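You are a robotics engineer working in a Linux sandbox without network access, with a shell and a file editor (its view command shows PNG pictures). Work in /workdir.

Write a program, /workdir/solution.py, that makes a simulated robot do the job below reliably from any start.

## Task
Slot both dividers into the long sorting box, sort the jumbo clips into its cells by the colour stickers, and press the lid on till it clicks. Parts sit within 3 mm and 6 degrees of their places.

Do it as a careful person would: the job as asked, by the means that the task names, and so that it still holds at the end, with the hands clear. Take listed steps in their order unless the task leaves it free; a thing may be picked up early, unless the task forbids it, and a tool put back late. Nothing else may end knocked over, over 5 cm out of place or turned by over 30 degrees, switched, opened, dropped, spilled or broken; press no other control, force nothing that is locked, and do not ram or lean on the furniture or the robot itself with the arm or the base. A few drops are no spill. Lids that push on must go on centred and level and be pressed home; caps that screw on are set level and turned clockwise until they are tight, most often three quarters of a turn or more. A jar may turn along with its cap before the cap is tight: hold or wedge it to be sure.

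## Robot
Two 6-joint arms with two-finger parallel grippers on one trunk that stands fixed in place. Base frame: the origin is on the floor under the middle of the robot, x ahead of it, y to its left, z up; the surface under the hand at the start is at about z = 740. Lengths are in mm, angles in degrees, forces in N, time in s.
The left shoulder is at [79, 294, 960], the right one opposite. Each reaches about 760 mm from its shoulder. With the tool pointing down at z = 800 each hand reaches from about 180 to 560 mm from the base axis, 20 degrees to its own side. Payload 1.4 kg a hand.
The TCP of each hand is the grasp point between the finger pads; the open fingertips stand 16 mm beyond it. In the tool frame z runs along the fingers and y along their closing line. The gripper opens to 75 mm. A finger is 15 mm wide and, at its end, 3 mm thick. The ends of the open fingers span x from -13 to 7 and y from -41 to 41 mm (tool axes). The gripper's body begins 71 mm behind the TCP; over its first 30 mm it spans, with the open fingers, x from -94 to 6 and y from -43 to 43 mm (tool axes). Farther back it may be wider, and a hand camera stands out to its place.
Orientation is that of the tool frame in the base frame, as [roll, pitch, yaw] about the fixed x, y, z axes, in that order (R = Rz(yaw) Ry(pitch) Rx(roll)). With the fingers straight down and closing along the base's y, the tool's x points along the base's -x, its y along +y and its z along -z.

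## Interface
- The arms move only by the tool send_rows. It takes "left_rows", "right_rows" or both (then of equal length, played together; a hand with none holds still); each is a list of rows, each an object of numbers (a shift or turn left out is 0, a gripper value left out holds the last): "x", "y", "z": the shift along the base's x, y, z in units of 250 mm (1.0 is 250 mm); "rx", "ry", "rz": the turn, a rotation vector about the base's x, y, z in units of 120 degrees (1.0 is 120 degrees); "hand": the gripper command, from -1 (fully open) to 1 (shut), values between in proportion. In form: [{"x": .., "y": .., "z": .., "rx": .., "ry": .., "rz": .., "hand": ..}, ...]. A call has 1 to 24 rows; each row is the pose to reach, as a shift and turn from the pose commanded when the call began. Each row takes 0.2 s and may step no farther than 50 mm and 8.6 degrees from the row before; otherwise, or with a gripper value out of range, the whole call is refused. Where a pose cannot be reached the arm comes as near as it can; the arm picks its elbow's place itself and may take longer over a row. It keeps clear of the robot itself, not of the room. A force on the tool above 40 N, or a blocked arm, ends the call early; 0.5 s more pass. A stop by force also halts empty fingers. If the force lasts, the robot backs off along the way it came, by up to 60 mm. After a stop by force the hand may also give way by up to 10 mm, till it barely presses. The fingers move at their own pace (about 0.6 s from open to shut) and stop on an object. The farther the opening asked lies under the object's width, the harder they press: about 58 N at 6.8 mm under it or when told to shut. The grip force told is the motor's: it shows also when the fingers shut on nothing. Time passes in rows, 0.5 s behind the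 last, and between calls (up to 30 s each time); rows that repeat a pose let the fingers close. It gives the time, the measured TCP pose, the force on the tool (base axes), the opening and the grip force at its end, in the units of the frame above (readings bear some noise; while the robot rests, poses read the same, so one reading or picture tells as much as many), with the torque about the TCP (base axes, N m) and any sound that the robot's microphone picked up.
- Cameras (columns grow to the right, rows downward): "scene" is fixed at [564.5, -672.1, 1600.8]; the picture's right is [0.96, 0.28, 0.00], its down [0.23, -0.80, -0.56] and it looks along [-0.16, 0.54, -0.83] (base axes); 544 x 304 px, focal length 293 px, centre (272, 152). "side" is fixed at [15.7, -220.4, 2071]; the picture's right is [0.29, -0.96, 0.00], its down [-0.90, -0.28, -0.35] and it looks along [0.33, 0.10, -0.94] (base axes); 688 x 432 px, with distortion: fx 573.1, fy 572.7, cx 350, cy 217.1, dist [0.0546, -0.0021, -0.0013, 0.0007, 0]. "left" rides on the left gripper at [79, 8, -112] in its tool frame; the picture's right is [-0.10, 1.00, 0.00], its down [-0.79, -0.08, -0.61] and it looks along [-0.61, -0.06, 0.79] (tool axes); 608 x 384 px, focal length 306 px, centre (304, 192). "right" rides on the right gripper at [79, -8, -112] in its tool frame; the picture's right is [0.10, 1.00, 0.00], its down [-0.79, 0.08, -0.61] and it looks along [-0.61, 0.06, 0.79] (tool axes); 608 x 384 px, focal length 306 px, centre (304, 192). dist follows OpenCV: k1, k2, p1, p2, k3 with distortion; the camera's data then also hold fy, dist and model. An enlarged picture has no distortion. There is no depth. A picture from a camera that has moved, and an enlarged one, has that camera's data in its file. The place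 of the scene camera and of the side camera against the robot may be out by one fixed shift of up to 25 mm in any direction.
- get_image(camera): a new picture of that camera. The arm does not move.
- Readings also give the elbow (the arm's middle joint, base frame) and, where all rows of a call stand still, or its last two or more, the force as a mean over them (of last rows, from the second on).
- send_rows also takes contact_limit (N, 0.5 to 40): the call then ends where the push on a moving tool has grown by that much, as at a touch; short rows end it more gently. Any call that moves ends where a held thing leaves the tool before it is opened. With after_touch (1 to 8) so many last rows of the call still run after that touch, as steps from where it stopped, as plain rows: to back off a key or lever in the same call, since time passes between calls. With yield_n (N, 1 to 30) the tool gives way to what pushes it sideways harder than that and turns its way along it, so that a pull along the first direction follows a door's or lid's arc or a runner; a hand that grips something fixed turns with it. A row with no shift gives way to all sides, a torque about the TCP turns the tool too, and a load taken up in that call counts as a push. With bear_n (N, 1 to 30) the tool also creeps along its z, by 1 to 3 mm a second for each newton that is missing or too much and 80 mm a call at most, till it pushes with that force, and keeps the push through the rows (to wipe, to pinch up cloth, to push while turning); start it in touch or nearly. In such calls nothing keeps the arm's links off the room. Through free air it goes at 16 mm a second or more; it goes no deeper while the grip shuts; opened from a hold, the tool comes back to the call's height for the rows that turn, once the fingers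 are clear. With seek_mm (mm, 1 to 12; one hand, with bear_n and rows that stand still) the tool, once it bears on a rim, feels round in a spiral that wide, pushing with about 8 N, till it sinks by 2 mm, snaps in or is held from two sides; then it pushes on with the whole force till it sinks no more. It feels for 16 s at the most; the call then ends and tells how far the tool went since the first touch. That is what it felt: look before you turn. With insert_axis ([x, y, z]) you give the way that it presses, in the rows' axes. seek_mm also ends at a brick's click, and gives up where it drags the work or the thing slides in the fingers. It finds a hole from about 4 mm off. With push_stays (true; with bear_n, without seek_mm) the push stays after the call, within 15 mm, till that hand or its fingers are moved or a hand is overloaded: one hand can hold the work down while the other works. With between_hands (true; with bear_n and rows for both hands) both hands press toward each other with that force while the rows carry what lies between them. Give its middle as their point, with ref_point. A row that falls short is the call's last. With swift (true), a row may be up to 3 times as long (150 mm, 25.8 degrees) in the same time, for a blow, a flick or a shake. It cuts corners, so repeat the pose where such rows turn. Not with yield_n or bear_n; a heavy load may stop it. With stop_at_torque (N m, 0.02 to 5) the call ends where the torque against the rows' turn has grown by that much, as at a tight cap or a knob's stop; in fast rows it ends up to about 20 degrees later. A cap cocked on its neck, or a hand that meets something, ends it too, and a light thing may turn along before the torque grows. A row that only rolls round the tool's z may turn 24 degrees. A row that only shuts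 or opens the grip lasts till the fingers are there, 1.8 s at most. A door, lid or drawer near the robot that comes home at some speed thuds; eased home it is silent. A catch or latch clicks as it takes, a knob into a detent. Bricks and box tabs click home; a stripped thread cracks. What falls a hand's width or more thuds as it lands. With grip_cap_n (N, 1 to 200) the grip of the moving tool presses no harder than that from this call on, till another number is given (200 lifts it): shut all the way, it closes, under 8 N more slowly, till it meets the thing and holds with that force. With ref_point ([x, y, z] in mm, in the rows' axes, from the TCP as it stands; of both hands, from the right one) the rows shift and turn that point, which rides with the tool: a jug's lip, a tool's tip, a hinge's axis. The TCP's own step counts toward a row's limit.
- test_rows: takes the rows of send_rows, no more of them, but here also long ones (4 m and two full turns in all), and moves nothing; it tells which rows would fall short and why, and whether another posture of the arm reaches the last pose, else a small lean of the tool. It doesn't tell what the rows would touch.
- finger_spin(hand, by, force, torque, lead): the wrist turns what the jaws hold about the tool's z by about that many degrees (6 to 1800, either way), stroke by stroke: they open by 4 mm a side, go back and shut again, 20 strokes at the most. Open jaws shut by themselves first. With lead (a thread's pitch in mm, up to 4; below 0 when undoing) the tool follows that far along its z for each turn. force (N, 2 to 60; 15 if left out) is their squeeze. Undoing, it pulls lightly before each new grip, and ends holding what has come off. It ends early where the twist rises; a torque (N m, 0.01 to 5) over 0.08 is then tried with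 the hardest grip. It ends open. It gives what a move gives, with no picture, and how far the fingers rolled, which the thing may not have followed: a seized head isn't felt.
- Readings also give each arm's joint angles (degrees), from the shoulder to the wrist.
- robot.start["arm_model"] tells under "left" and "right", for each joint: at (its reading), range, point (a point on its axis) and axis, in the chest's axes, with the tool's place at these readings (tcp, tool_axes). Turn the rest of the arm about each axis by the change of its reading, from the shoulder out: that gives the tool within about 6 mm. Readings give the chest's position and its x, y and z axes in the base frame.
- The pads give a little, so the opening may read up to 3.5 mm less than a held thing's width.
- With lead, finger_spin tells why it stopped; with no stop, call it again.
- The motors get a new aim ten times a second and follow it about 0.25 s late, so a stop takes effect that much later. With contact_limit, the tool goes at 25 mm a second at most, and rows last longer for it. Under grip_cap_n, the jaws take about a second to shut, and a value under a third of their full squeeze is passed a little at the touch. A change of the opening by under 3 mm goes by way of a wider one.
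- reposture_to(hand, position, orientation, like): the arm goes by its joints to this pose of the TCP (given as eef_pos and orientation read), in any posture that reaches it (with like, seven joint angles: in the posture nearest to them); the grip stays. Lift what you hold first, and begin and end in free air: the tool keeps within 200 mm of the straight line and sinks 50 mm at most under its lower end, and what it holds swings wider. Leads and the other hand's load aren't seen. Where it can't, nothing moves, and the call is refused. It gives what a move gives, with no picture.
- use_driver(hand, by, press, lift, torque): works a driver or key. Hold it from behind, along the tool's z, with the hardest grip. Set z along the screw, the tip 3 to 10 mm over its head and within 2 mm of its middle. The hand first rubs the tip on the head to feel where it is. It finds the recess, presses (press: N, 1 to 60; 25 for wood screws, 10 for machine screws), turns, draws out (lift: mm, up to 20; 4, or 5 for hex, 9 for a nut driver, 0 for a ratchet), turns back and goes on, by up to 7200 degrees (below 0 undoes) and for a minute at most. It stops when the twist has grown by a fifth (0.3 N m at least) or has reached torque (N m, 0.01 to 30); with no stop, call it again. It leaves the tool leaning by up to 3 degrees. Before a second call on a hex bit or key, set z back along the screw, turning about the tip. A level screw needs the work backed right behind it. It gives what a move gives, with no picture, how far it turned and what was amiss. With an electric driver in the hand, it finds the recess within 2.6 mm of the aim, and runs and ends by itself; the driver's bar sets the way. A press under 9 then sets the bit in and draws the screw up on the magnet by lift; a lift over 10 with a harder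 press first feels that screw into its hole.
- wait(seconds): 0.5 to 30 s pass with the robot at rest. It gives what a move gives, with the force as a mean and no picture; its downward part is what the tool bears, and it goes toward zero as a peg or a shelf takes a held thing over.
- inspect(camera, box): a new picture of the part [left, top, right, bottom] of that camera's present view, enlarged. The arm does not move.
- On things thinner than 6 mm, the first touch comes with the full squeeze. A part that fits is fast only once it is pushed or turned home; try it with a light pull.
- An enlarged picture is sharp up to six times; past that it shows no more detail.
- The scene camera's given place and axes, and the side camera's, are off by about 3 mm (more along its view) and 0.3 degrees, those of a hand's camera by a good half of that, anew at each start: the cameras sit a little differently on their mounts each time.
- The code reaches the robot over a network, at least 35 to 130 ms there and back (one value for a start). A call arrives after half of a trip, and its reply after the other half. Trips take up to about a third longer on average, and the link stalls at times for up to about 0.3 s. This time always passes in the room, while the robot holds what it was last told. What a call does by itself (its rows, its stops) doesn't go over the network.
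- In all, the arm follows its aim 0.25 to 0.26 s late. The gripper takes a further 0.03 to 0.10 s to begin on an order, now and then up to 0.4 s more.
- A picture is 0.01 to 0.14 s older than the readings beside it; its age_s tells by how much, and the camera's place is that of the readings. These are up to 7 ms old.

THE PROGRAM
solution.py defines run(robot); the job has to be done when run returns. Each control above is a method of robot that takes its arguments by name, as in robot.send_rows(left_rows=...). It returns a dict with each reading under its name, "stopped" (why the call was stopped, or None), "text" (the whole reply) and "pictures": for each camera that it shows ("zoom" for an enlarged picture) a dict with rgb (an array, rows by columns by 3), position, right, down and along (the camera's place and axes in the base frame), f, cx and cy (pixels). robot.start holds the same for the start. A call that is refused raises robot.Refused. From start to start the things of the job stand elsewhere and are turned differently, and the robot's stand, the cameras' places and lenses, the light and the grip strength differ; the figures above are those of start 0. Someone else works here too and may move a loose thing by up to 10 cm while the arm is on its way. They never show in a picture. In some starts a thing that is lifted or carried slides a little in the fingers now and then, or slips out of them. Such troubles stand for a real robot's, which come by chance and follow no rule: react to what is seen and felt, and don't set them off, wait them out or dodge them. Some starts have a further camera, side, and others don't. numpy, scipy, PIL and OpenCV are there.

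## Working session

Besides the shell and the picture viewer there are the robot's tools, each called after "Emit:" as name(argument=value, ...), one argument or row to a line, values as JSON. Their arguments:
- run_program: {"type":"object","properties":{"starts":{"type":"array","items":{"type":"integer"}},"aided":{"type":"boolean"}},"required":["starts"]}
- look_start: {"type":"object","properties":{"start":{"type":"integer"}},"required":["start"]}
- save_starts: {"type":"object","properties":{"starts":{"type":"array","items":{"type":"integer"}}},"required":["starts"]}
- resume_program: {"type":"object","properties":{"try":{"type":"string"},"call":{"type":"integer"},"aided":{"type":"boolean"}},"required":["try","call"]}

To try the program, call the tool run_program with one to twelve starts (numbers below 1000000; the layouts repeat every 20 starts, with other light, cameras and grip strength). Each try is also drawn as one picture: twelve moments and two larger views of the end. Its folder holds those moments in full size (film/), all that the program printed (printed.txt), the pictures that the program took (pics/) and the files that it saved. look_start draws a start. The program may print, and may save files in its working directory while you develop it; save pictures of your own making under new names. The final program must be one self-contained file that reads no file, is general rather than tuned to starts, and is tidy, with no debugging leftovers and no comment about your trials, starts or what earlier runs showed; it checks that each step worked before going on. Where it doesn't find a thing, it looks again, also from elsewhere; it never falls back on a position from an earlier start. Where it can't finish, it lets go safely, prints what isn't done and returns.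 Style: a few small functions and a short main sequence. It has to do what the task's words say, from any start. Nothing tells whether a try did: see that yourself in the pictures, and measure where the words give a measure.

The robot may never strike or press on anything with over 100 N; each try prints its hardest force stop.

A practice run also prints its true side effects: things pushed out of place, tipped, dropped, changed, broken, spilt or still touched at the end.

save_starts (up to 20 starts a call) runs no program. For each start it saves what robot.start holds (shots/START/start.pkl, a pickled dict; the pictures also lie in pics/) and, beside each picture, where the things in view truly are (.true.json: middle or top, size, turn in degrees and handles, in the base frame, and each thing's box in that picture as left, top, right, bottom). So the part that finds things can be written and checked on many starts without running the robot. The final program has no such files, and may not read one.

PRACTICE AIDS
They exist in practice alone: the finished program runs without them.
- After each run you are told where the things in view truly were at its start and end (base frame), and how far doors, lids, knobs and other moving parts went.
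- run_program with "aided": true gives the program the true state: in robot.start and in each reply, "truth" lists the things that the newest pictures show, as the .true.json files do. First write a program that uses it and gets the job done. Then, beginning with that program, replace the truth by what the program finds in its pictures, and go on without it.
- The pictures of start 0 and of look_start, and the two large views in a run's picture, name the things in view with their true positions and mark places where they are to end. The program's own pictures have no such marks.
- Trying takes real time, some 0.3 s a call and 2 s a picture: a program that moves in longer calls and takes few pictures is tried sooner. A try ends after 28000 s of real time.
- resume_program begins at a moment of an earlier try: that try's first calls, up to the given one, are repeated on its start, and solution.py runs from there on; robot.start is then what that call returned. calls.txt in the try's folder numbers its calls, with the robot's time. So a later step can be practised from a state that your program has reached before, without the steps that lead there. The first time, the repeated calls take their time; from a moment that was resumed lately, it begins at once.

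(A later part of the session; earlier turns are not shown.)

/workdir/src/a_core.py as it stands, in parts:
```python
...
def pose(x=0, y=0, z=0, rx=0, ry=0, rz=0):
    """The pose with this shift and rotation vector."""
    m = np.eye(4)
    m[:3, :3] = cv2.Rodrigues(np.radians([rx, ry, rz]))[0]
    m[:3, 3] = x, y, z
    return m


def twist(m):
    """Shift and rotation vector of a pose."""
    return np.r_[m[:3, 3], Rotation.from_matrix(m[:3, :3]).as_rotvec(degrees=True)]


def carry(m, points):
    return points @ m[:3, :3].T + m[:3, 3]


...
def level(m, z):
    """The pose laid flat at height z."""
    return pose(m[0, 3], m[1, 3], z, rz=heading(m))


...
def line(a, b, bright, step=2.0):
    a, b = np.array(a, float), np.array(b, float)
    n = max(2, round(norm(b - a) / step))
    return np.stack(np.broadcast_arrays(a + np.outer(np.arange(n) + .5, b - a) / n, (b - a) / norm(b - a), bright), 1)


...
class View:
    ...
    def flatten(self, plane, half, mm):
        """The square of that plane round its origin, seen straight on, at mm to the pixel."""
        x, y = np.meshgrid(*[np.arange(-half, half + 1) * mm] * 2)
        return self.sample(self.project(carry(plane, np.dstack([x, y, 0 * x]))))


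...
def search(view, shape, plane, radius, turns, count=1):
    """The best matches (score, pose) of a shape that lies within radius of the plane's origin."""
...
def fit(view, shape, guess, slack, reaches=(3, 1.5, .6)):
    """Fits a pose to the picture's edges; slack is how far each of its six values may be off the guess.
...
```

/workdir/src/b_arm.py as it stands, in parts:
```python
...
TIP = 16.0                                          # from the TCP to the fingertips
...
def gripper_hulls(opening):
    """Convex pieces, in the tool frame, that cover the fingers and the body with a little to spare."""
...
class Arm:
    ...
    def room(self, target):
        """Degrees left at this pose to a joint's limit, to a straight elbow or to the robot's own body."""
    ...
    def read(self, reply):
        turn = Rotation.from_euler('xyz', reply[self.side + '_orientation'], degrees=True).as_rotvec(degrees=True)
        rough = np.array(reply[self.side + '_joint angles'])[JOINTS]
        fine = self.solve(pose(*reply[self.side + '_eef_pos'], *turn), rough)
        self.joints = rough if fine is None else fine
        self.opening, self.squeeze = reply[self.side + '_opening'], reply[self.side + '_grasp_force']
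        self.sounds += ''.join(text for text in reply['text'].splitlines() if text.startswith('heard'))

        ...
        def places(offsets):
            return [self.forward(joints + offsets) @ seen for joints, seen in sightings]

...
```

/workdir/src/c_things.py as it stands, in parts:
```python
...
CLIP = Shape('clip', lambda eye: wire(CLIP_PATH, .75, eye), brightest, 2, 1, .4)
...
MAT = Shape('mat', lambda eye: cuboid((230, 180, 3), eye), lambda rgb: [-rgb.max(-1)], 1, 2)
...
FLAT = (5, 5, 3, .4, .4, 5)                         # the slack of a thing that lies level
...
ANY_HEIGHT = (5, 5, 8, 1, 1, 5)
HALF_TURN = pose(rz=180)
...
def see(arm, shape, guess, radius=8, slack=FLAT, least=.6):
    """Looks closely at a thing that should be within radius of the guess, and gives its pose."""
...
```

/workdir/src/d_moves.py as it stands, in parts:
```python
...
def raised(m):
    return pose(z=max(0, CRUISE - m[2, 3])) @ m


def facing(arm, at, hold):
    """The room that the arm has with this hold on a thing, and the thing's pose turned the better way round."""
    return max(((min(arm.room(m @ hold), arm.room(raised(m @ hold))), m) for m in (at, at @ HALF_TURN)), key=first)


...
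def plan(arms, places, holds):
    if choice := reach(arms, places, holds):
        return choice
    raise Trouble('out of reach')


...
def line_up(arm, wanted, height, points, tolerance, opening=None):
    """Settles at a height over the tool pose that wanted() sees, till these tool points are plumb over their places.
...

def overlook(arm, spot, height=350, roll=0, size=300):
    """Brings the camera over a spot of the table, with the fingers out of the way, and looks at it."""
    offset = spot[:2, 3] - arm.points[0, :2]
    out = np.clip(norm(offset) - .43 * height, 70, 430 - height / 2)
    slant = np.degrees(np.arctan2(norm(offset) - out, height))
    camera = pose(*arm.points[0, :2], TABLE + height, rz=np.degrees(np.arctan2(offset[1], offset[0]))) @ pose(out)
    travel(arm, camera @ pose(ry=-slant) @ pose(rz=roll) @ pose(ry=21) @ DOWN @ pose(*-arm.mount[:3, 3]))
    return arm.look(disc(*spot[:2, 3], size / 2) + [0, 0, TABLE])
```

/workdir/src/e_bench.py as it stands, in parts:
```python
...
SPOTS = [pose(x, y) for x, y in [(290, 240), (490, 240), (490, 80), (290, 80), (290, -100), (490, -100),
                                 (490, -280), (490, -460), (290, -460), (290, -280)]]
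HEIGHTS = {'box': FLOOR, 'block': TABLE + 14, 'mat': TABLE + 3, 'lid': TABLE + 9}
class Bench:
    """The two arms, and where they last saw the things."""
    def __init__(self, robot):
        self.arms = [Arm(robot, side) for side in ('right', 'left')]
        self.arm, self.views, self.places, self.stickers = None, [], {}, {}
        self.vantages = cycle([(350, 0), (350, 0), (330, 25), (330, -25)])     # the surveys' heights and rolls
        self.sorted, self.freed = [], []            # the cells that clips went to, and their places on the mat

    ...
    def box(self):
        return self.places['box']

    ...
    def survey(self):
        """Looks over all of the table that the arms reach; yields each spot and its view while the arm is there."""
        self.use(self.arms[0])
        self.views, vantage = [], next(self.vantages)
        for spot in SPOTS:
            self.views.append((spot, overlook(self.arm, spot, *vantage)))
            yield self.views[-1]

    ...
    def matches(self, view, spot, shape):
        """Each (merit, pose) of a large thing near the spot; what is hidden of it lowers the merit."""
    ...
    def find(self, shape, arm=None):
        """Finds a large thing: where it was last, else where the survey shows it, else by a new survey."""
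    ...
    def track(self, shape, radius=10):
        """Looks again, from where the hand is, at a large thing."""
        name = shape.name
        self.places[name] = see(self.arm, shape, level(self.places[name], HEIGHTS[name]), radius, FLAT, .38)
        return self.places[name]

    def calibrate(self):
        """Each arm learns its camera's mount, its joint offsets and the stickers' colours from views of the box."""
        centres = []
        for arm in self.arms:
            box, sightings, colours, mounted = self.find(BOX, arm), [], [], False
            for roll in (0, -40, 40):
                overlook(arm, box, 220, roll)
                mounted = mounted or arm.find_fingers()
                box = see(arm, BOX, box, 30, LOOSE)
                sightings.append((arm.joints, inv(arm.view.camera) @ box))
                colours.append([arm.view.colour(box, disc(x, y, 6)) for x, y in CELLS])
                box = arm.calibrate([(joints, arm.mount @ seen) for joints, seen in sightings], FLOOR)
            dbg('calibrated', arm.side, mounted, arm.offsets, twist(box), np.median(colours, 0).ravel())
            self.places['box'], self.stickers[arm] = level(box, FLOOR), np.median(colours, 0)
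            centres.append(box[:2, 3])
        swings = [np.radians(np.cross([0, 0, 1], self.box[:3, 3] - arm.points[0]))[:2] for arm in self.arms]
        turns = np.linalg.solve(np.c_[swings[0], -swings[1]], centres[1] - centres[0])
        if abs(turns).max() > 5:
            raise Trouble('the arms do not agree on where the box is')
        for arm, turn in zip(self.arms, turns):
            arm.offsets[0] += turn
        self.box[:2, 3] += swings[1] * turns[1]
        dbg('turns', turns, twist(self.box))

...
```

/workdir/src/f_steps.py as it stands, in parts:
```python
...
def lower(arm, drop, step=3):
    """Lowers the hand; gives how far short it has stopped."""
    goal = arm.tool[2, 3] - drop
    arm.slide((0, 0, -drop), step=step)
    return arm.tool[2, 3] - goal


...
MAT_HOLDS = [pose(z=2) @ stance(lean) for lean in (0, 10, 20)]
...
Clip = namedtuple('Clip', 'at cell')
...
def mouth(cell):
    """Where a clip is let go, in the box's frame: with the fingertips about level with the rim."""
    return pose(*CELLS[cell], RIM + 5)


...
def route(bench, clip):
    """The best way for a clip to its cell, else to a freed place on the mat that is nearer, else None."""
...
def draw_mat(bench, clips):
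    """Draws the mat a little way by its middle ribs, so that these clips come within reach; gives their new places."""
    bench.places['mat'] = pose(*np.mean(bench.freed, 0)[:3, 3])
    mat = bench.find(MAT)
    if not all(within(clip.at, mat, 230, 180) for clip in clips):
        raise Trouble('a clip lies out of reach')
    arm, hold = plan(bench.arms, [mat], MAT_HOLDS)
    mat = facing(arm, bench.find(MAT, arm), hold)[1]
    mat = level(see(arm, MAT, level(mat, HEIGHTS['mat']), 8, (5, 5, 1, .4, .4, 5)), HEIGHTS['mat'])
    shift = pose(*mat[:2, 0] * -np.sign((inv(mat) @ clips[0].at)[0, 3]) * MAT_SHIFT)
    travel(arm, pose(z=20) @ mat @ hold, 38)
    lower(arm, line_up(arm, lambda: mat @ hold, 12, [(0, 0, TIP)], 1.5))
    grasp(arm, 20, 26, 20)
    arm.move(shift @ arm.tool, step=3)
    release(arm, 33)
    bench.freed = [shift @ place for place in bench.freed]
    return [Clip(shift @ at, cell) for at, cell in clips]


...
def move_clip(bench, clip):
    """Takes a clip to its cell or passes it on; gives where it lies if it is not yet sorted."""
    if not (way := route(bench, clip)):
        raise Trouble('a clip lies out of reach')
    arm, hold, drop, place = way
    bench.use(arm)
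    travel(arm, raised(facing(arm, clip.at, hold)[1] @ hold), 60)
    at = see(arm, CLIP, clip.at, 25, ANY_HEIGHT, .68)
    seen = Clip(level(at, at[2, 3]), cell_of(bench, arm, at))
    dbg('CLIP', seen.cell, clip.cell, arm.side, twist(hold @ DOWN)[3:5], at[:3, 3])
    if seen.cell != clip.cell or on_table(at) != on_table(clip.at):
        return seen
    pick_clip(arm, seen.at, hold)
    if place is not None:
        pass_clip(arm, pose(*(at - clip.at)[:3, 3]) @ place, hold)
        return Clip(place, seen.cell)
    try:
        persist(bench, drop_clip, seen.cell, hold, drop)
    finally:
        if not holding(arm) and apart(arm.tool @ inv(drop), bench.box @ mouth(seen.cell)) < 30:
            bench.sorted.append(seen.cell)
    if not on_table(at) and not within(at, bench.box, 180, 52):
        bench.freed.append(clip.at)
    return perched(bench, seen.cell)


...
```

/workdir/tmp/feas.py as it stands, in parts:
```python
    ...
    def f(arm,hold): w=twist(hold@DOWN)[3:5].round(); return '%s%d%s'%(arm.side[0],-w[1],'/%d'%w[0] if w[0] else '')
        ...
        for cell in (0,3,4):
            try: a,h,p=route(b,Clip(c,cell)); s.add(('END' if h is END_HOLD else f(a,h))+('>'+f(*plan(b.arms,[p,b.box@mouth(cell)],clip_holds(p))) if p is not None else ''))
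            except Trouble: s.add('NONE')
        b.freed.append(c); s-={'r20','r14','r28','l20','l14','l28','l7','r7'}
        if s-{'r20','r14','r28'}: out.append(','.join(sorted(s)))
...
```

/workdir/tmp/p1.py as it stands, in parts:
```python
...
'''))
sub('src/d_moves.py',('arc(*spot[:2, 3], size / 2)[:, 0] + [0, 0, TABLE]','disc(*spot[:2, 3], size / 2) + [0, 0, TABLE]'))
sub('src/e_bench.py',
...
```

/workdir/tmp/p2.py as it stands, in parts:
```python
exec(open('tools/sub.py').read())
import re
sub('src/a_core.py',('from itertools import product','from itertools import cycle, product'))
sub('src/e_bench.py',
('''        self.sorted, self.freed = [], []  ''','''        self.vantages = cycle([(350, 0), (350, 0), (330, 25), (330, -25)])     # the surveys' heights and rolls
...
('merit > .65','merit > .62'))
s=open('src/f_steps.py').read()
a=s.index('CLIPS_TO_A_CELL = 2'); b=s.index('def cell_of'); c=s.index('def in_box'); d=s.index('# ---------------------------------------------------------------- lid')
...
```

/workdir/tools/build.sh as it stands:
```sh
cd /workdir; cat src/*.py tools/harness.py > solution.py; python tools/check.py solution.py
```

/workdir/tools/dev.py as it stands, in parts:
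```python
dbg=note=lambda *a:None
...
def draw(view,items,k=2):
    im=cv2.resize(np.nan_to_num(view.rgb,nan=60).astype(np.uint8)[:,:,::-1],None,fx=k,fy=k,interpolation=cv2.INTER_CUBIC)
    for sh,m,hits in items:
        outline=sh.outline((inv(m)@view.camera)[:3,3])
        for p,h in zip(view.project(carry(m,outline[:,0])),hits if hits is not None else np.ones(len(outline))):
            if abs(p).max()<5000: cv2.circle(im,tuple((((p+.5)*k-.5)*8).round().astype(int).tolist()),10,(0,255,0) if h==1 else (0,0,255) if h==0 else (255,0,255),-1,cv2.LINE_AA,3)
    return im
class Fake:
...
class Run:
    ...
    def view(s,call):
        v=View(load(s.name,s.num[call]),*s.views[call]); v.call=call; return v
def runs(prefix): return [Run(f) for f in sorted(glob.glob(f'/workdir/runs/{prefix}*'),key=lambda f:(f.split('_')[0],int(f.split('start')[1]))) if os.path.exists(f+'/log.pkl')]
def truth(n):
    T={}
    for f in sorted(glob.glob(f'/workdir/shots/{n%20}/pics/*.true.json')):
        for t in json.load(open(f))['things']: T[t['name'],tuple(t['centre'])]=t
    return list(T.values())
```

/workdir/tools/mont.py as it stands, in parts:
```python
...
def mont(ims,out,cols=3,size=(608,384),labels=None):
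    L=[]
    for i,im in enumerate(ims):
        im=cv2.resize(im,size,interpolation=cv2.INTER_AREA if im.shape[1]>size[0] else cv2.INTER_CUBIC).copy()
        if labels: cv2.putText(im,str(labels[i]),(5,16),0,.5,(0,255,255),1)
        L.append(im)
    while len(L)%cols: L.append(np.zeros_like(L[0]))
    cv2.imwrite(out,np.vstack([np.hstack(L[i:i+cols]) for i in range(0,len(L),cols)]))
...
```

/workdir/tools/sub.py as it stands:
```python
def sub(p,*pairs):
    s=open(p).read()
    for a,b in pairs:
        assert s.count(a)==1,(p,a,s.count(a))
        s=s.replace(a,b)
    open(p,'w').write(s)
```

```bash
cd /workdir && cat > tmp/q.py <<'E'
exec(open('/workdir/tools/dev.py').read())
import re
for r in runs('015')+runs('018'):
    d=open(f'/workdir/runs/{r.name}/dbg.txt').read()
    m=re.search(r'\[(\d+)\] turns \[(.*?)\] \[(.*?)\]',d); c=int(m[1]); w=np.array(m[3].split(),float)
    t=[t for t in r.log[c][2]['truth'] if 'sorting box' in t['name']][0]
    E={'left':[],'right':[]}
    for k in re.finditer(r'\[(\d+)\] CLIP.*(left|right) \[.*?\] \[(.*?)\]',d):
        p=np.array(k[3].split(),float); T=[np.array(u['centre']) for u in r.log[int(k[1])][2]['truth'] if 'clip' in u['name']]
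        if T: E[k[2]].append(min((p-u for u in T),key=norm))
    print(r.name,'turns',m[2],'box err',w[:2]-t['centre'][:2],round((w[5]-t['yaw']+180)%360-180,1),{s:np.median(e,0).round() for s,e in E.items() if e})
E
python tmp/q.py; grep -n "calibrated\|turns\|residual\|find box" runs/018_start122/dbg.txt | head -14
```

```text
015_start100 turns -0.04  0.18 box err [-0.68 -3.43] -1.7 {'left': array([-2., -5., -5.]), 'right': array([-1.,  1.,  1.])}
015_start101 turns  0.54 -0.55 box err [-5.28 -0.46] -0.3 {'left': array([-1.,  8., -1.]), 'right': array([-7.,  2.,  0.])}
015_start102 turns -0.14 -1.55 box err [-13.1   -2.49] -0.8 {'right': array([-13.,  -0.,   1.])}
015_start103 turns 1.45 0.35 box err [1.51 5.99] -0.5 {'left': array([-3., -0., -5.]), 'right': array([-5.,  8.,  2.])}
015_start104 turns  0.23 -0.35 box err [ 1.31 -0.51] -0.6 {'left': array([ 5.,  3., -3.]), 'right': array([1., 4., 1.])}
015_start105 turns -0.18 -0.52 box err [-13.33  -5.2 ] -0.5 {'right': array([-14.,   1.,   1.])}
015_start106 turns 1.1  1.41 box err [4.14 4.2 ] -1.6 {'left': array([-12., -16.,  -3.]), 'right': array([-2.,  7.,  1.])}
015_start108 turns -1.09 -0.75 box err [-4.44 -4.85] -0.8 {'right': array([-1., -1., -2.])}
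018_start120 turns 0.37 0.16 box err [-1.12 -2.98] -1.8 {'left': array([-4., -2., -4.]), 'right': array([-1.,  3.,  0.])}
018_start122 turns  0.06 -1.73 box err [-14.58  -1.54] -0.6 {'right': array([-16.,  -1.,  -1.])}
018_start123 turns 1.43 0.15 box err [0.49 6.02] -0.3 {'left': array([-2.,  3., -4.]), 'right': array([-7.,  4.,  2.])}
018_start124 turns  0.2  -0.31 box err [ 0.21 -1.12] -0.7 {'left': array([ 4.,  2., -1.]), 'right': array([0., 0., 2.])}
018_start126 turns 0.81 1.15 box err [2.46 1.95] -1.6 {'left': array([ -9., -14.,  -2.]), 'right': array([-1.,  5.,  2.])}
018_start135 turns -1.59 -0.16 box err [-6.48 -7.99] 0.8 {'left': array([-6., -7.,  1.]), 'right': array([-4., -3.,  1.])}
018_start136 turns 1.04 0.42 box err [0.95 3.61] -1.0 {'left': array([-7., -7., -3.]), 'right': array([-3.,  5.,  0.])}
018_start137 turns 1.46 0.51 box err [1.45 8.96] 0.0 {'left': array([-9.,  1., -5.]), 'right': array([-5., 13., -1.])}
1:[26] find box 0.90 [ 273.2  -126.28  743.01    2.47   -2.93   52.39]
3:[30] residual 0.90
5:[33] residual 0.91
7:[36] residual 2.19
8:[36] calibrated right True [0.   0.14 0.55 2.72 1.18 0.37] [ 258.58 -148.76  741.56    0.14   -0.     52.23] [0.5  1.   0.46 0.48 0.68 1.   1.   0.95 0.86 1.   0.41 0.27 1.   0.89 0.2 ]
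9:[41] find box 0.93 [ 263.21 -153.68  744.71   -1.23    1.95   52.37]
11:[45] residual 0.81
13:[48] residual 0.85
15:[51] residual 1.75
16:[51] calibrated left True [-0.    0.19  0.12  0.88  2.04 -1.32] [ 271.76 -142.15  740.68   -0.15    0.16   51.36] [0.6  1.   0.56 0.55 0.71 1.   1.   0.95 0.85 1.   0.48 0.37 1.   0.89 0.37]
17:[51] turns [ 0.06 -1.73] [ 258.42 -148.54  741.3     0.      0.     51.36]
72:[124] find box 0.87 [ 258.89 -149.48  741.03    0.15    0.42   51.69]
220:[342] find box 0.85 [ 258.03 -147.92  740.83    0.14    0.51   52.16]
239:[398] find box 0.83 [ 259.57 -149.57  741.69    0.      0.51   51.58]
```

```bash
cd /workdir && cat > tmp/p3.py <<'E'
exec(open('tools/sub.py').read())
sub('src/e_bench.py',('''            for roll in (0, -40, 40):
                overlook(arm, box, 220, roll)''','''            for height, roll in ((330, 0), (220, -40), (200, 40)):
                overlook(arm, box, height, roll)'''))
sub('src/f_steps.py',('''    arm, hold = plan(bench.arms, [mat], MAT_HOLDS)
    mat = facing(arm, bench.find(MAT, arm), hold)[1]
    mat = level(see(arm, MAT, level(mat, HEIGHTS['mat']), 8, (5, 5, 1, .4, .4, 5)), HEIGHTS['mat'])
''','''    arm, hold = plan([bench.arm], [mat], MAT_HOLDS)
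    bench.places['mat'] = mat = facing(arm, mat, hold)[1]
'''),('''    travel(arm, pose(z=20) @ mat @ hold, 38)
    lower(arm, line_up(arm, lambda: mat @ hold, 12, [(0, 0, TIP)], 1.5))
''','''    travel(arm, raised(mat @ hold), 38)
    lower(arm, line_up(arm, lambda: bench.track(MAT, 14) @ hold, 12, [(0, 0, TIP)], 2.5))
'''),('''    at = see(arm, CLIP, clip.at, 25, ANY_HEIGHT, .68)
''','''    try:
        at = see(arm, CLIP, clip.at, 22, ANY_HEIGHT, .68)
    except Trouble:
        at = see(arm, CLIP, clip.at, 40, ANY_HEIGHT, .75)
'''))
E
python tmp/p3.py; cat > tmp/q.py <<'E'
exec(open('/workdir/tools/dev.py').read())
import re
ims=[];L=[]
for r in [Run('018_start122'),Run('018_start123'),Run('018_start137')]:
    n=int(r.name.split('start')[1]); b=Bench(Fake(n%20)); C=np.array([t['centre'] for t in truth(n) if 'clip' in t['name']]); mid=pose(*C.mean(0))
    d=open(f'/workdir/runs/{r.name}/dbg.txt').read()
    cs=[c for c in sorted(r.num) if c>100 and r.views[c][0][2,3]>1048 and r.log[c-1][0]=='send_rows'][:10]
    v=r.view(cs[3]); m,at=max(b.matches(v,mid,MAT),key=first); at,h=fit(v,MAT,at,FLAT); print(r.name,m,twist(at),mid[:3,3]); ims.append(draw(v,[(MAT,at,h)],1)); L.append(r.name)
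    print([round(float(x),1) for x in re.findall(r'see clip [01].[09]\d \[.*?\] (74\S+)\n\[\d+\] hint',d)][:10])
mont(ims,'tmp/a.png',3,labels=L)
a=b.arms[0]
def travel(arm,t): print(round(arm.room(t)),end=' ')
a.look=lambda *k:0
for h,ro in [(350,0),(330,25),(330,-25)]:
    for s in SPOTS: overlook(a,s,h,ro)
    print()
for n in range(20):
    t=[t for t in truth(n) if 'sorting box' in t['name']][0]
    for a in b.arms:
        a.look=lambda *k:0
        for h,ro in ((330, 0), (220, -40), (200, 40)): overlook(a,pose(*t['centre']),h,ro)
    print('|',end='')
E
rm -f tmp/a.png; python tmp/q.py
```

```text
018_start122 0.805327868852459 [279.06  73.37 742.81   0.51  -0.35 177.73] [293.6  73.3 751. ]
[747.0, 746.4, 745.8, 743.2, 743.9, 746.2, 746.9, 745.5, 746.1, 745.3]
018_start123 0.7274590163934426 [285.5  160.81 743.23  -0.32  -0.11   1.94] [302.67 151.33 751.  ]
[746.0, 746.1, 746.3, 746.7, 747.3, 745.9, 745.7, 746.0, 747.0, 742.9]
018_start137 0.8709016393442623 [325.61 100.54 742.19  -0.56  -0.14   1.13] [334.1  91.5 751. ]
[746.3, 747.1, 745.4, 745.9, 743.7, 742.8, 741.9, 746.7, 746.1, 746.4]
17 18 17 14 14 16 12 15 14 12 
19 20 19 17 20 17 17 17 19 17 
18 19 18 17 20 17 16 17 19 17 
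14 18 18 17 21 21 |16 19 19 19 24 24 |18 28 6 16 1 20 |18 24 9 16 5 17 |16 18 18 17 22 21 |16 20 20 18 22 22 |16 19 19 18 23 23 |19 25 25 18 18 22 |19 27 27 18 12 22 |15 18 18 16 20 20 |16 20 21 17 20 20 |15 18 18 18 22 22 |14 18 19 17 21 21 |15 20 20 18 22 22 |15 18 18 18 22 22 |16 19 20 18 23 23 |16 18 18 18 22 22 |18 23 23 16 20 19 |16 19 20 18 23 23 |18 24 24 16 17 20 |
```

View /workdir/tmp/a.png

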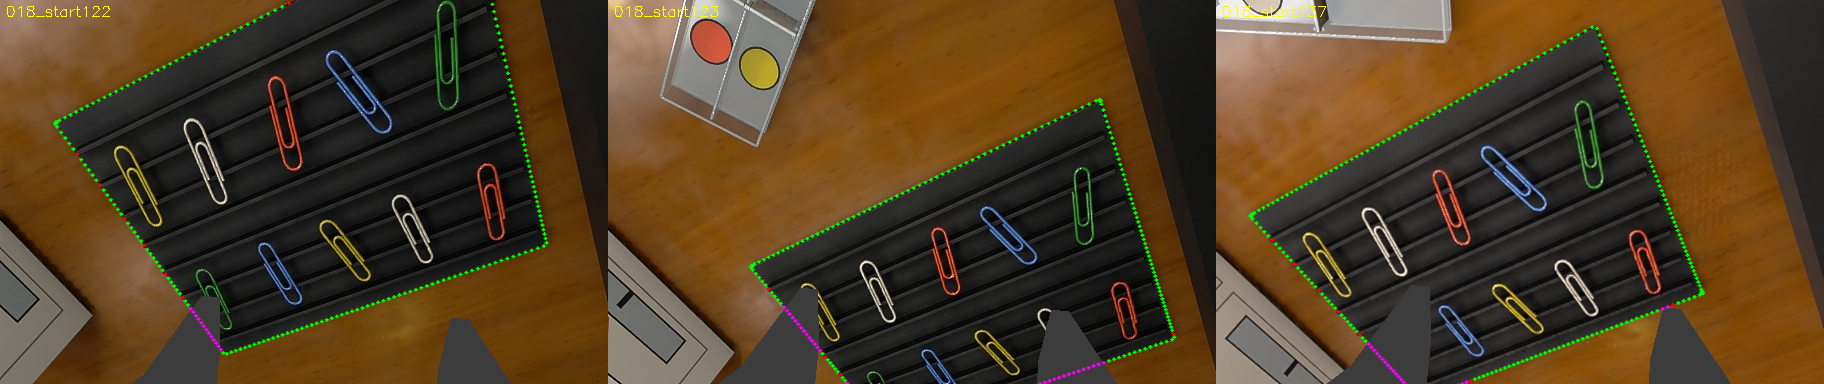

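```bash
cd /workdir && cat > tmp/q.py <<'E'
exec(open('/workdir/tools/dev.py').read())
ims=[];L=[]
for r,k in [(Run('018_start122'),2),(Run('018_start122'),3),(Run('018_start123'),1),(Run('018_start123'),2)]:
    n=int(r.name.split('start')[1]); b=Bench(Fake(n%20)); C=np.array([t['centre'] for t in truth(n) if 'clip' in t['name']]); mid=pose(*C.mean(0))
    cs=[c for c in sorted(r.num) if c>100 and r.views[c][0][2,3]>1048 and r.log[c-1][0]=='send_rows'][:10]
    m,at=max(b.matches(r.view(cs[3]),mid,MAT),key=first); at=level(at,743); at=at if at[0,0]>0 else at@HALF_TURN
    im=np.nan_to_num(r.view(cs[k]).flatten(at@pose(60),240,.8)); im=(255*(im/255)**.6).astype(np.uint8)[:,:,::-1].copy()
    for x in (115,152): cv2.line(im,(int(240+(x-60)/.8),128),(int(240+(x-60)/.8),352),(0,0,255),1)
    cv2.line(im,(0,240),(60,240),(0,255,0),1); ims.append(im); L.append(r.name)
mont(ims,'tmp/a.png',4,size=(481,481),labels=L)
for n in range(20): print(n,[(t['centre'],t['yaw'],t.get('size')) for t in truth(n) if 'chart' in t['name']][:1])
E
rm -f tmp/a.png; python tmp/q.py
```

```text
0 []
1 []
2 [([573.0, -120.0, 873.0], -89.0, [420.0, 193.0, 265.0])]
3 [([566.0, -90.0, 873.0], -88.0, [420.0, 193.0, 265.0])]
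4 []
5 []
6 []
7 []
8 []
9 []
10 []
11 []
12 []
13 []
14 []
15 []
16 []
17 []
18 []
19 []
```

View /workdir/tmp/a.png

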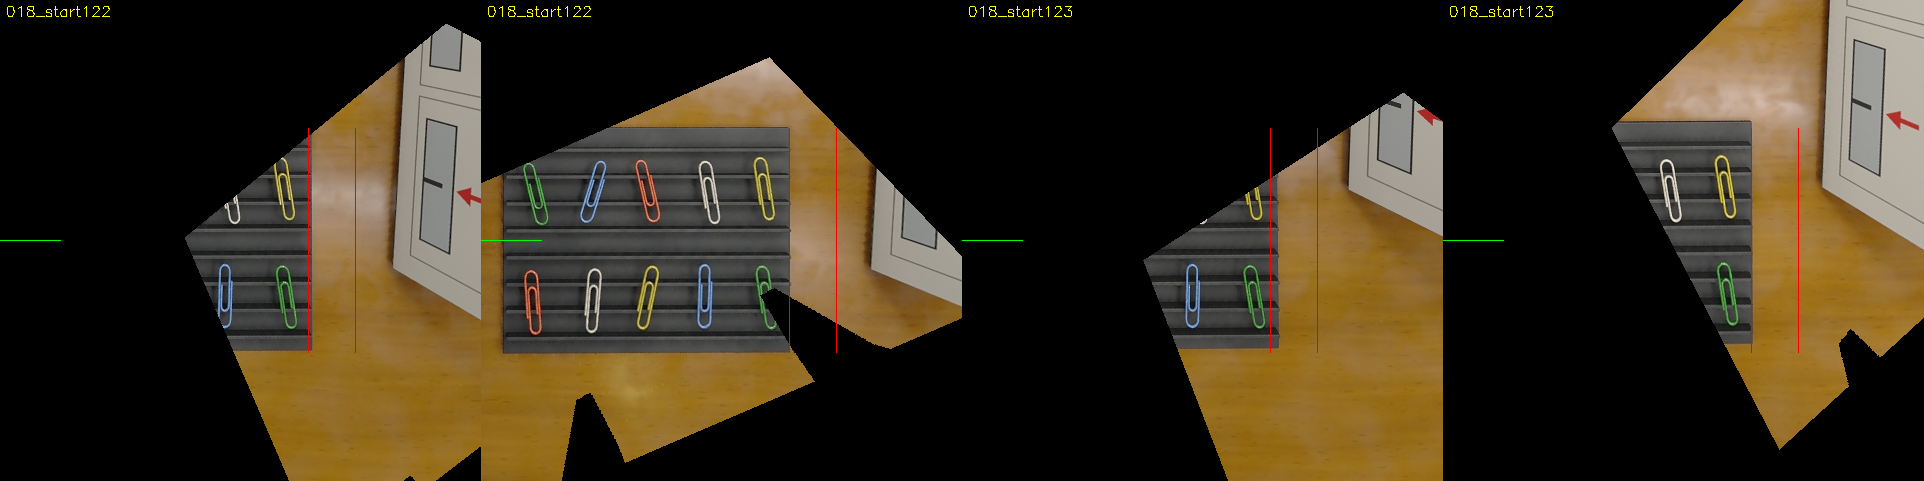

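```bash
cd /workdir && cat > tmp/q.py <<'E'
exec(open('/workdir/tools/dev.py').read())
b=Bench(Fake(2)); a=b.arms[0]
def travel(arm,t):
    P=carry(t,np.vstack(gripper_hulls(75))); z=P[:,2].clip(740,1005)
    print(round(np.hypot((470+(z-740)*.25-P[:,0]).clip(0),P[:,2]-z).min()),end=' ')
a.look=lambda *k:0
for h,ro in [(350,0),(320,0),(330,25),(330,-25)]:
    for s in SPOTS: overlook(a,s,h,ro)
    print()
E
python tmp/q.py; python - <<'E'
exec(open('/workdir/tools/sub.py').read())
sub('/workdir/tmp/feas.py',("""            try: a,h,p=route(b,Clip(c,cell)); s.add(('END' if h is END_HOLD else f(a,h))+('>'+f(*plan(b.arms,[p,b.box@mouth(cell)],clip_holds(p))) if p is not None else ''))
            except Trouble: s.add('NONE')""","""            try: a,h,d,p=route(b,Clip(c,cell)); s.add(f(a,h)+('>'+f(*route(b,Clip(p,cell))[:2])+('' if route(b,Clip(p,cell)).place is None else '!!') if p is not None else ''))
            except TypeError: s.add('NONE')"""),("b.freed.append(c); s-=","b.freed+=[c]*('NONE' not in s); s-="))
E
python tmp/feas.py; sh tools/build.sh
```

```text
277 204 154 217 198 92 66 78 192 220 
264 186 130 203 185 62 34 46 177 203 
300 208 162 255 227 91 45 55 180 208 
223 157 109 172 174 62 44 70 210 200 
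0 lid r14 ['r0', 'r0'] r35 r35 r35/-8 l20>r20 l20>r20 l28/-8,l28/-8>r20 4
1 lid r14 ['r0', 'r0'] r28/-8 r35/-8 l20/8>r20 6
2 lid r14 ['r0', 'r0'] NONE r14/8 NONE 5
3 lid r7 ['r0', 'r0'] NONE 2
4 lid r14 ['r0', 'r0'] r35 r35 l20>r20 l28>r20 l20>r20 l20>r20 4
5 lid r14 ['r0', 'r0'] r35 r28/-8 l20>r20 4
6 lid r14 ['r10', 'r0'] r28/-8 r35/-8 l20>r20 l20/-15>r20 8
7 lid r14 ['r0', 'r0']  0
8 lid r14 ['r0', 'r0']  2
9 lid r14 ['r0', 'r0']  1
10 lid r14 ['r0', 'r0']  1
11 lid r14 ['r0', 'r0'] r35 r35 r35/-8 l35,r35/-8 l20>r20 l20>r20 3
12 lid r14 ['r0', 'r0'] r35 r35/-8 2
13 lid r14 ['r0', 'r0'] r35 1
14 lid r14 ['r0', 'r0'] r20/-8 r35 l20>r20 l20>r20 l20>r20 5
15 lid r14 ['r0', 'r10'] r35 r28/-8 r28/-15>r20 l20>r20 l28/8>r20 10
16 lid r14 ['r0', 'r0'] r35/-8 r28/-8 l20>r20 l20>r20 l20>r20 9
17 lid r14 ['r0', 'r0']  1
18 lid r14 ['r0', 'r0'] r35 r28/-8 l20>r20 3
19 lid r14 ['r0', 'r0']  2
unused ['_sys']
```

```bash
cd /workdir && python - <<'E'
exec(open('/workdir/tools/sub.py').read())
sub('src/e_bench.py',("self.vantages = cycle([(350, 0), (350, 0), (330, 25), (330, -25)])     # the surveys' heights and rolls","self.rolls = cycle((0, 0, 25, -25))         # turned anew, the fingers hide other parts of the table"),
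("self.views, vantage = [], next(self.vantages)","self.views, roll = [], next(self.rolls)"),("spot, *vantage)","spot, 350, roll)"))
sub('src/d_moves.py',("height=350, roll=0, size","height, roll, size"))
E
sh tools/build.sh
```

```text
unused ['_sys']
```

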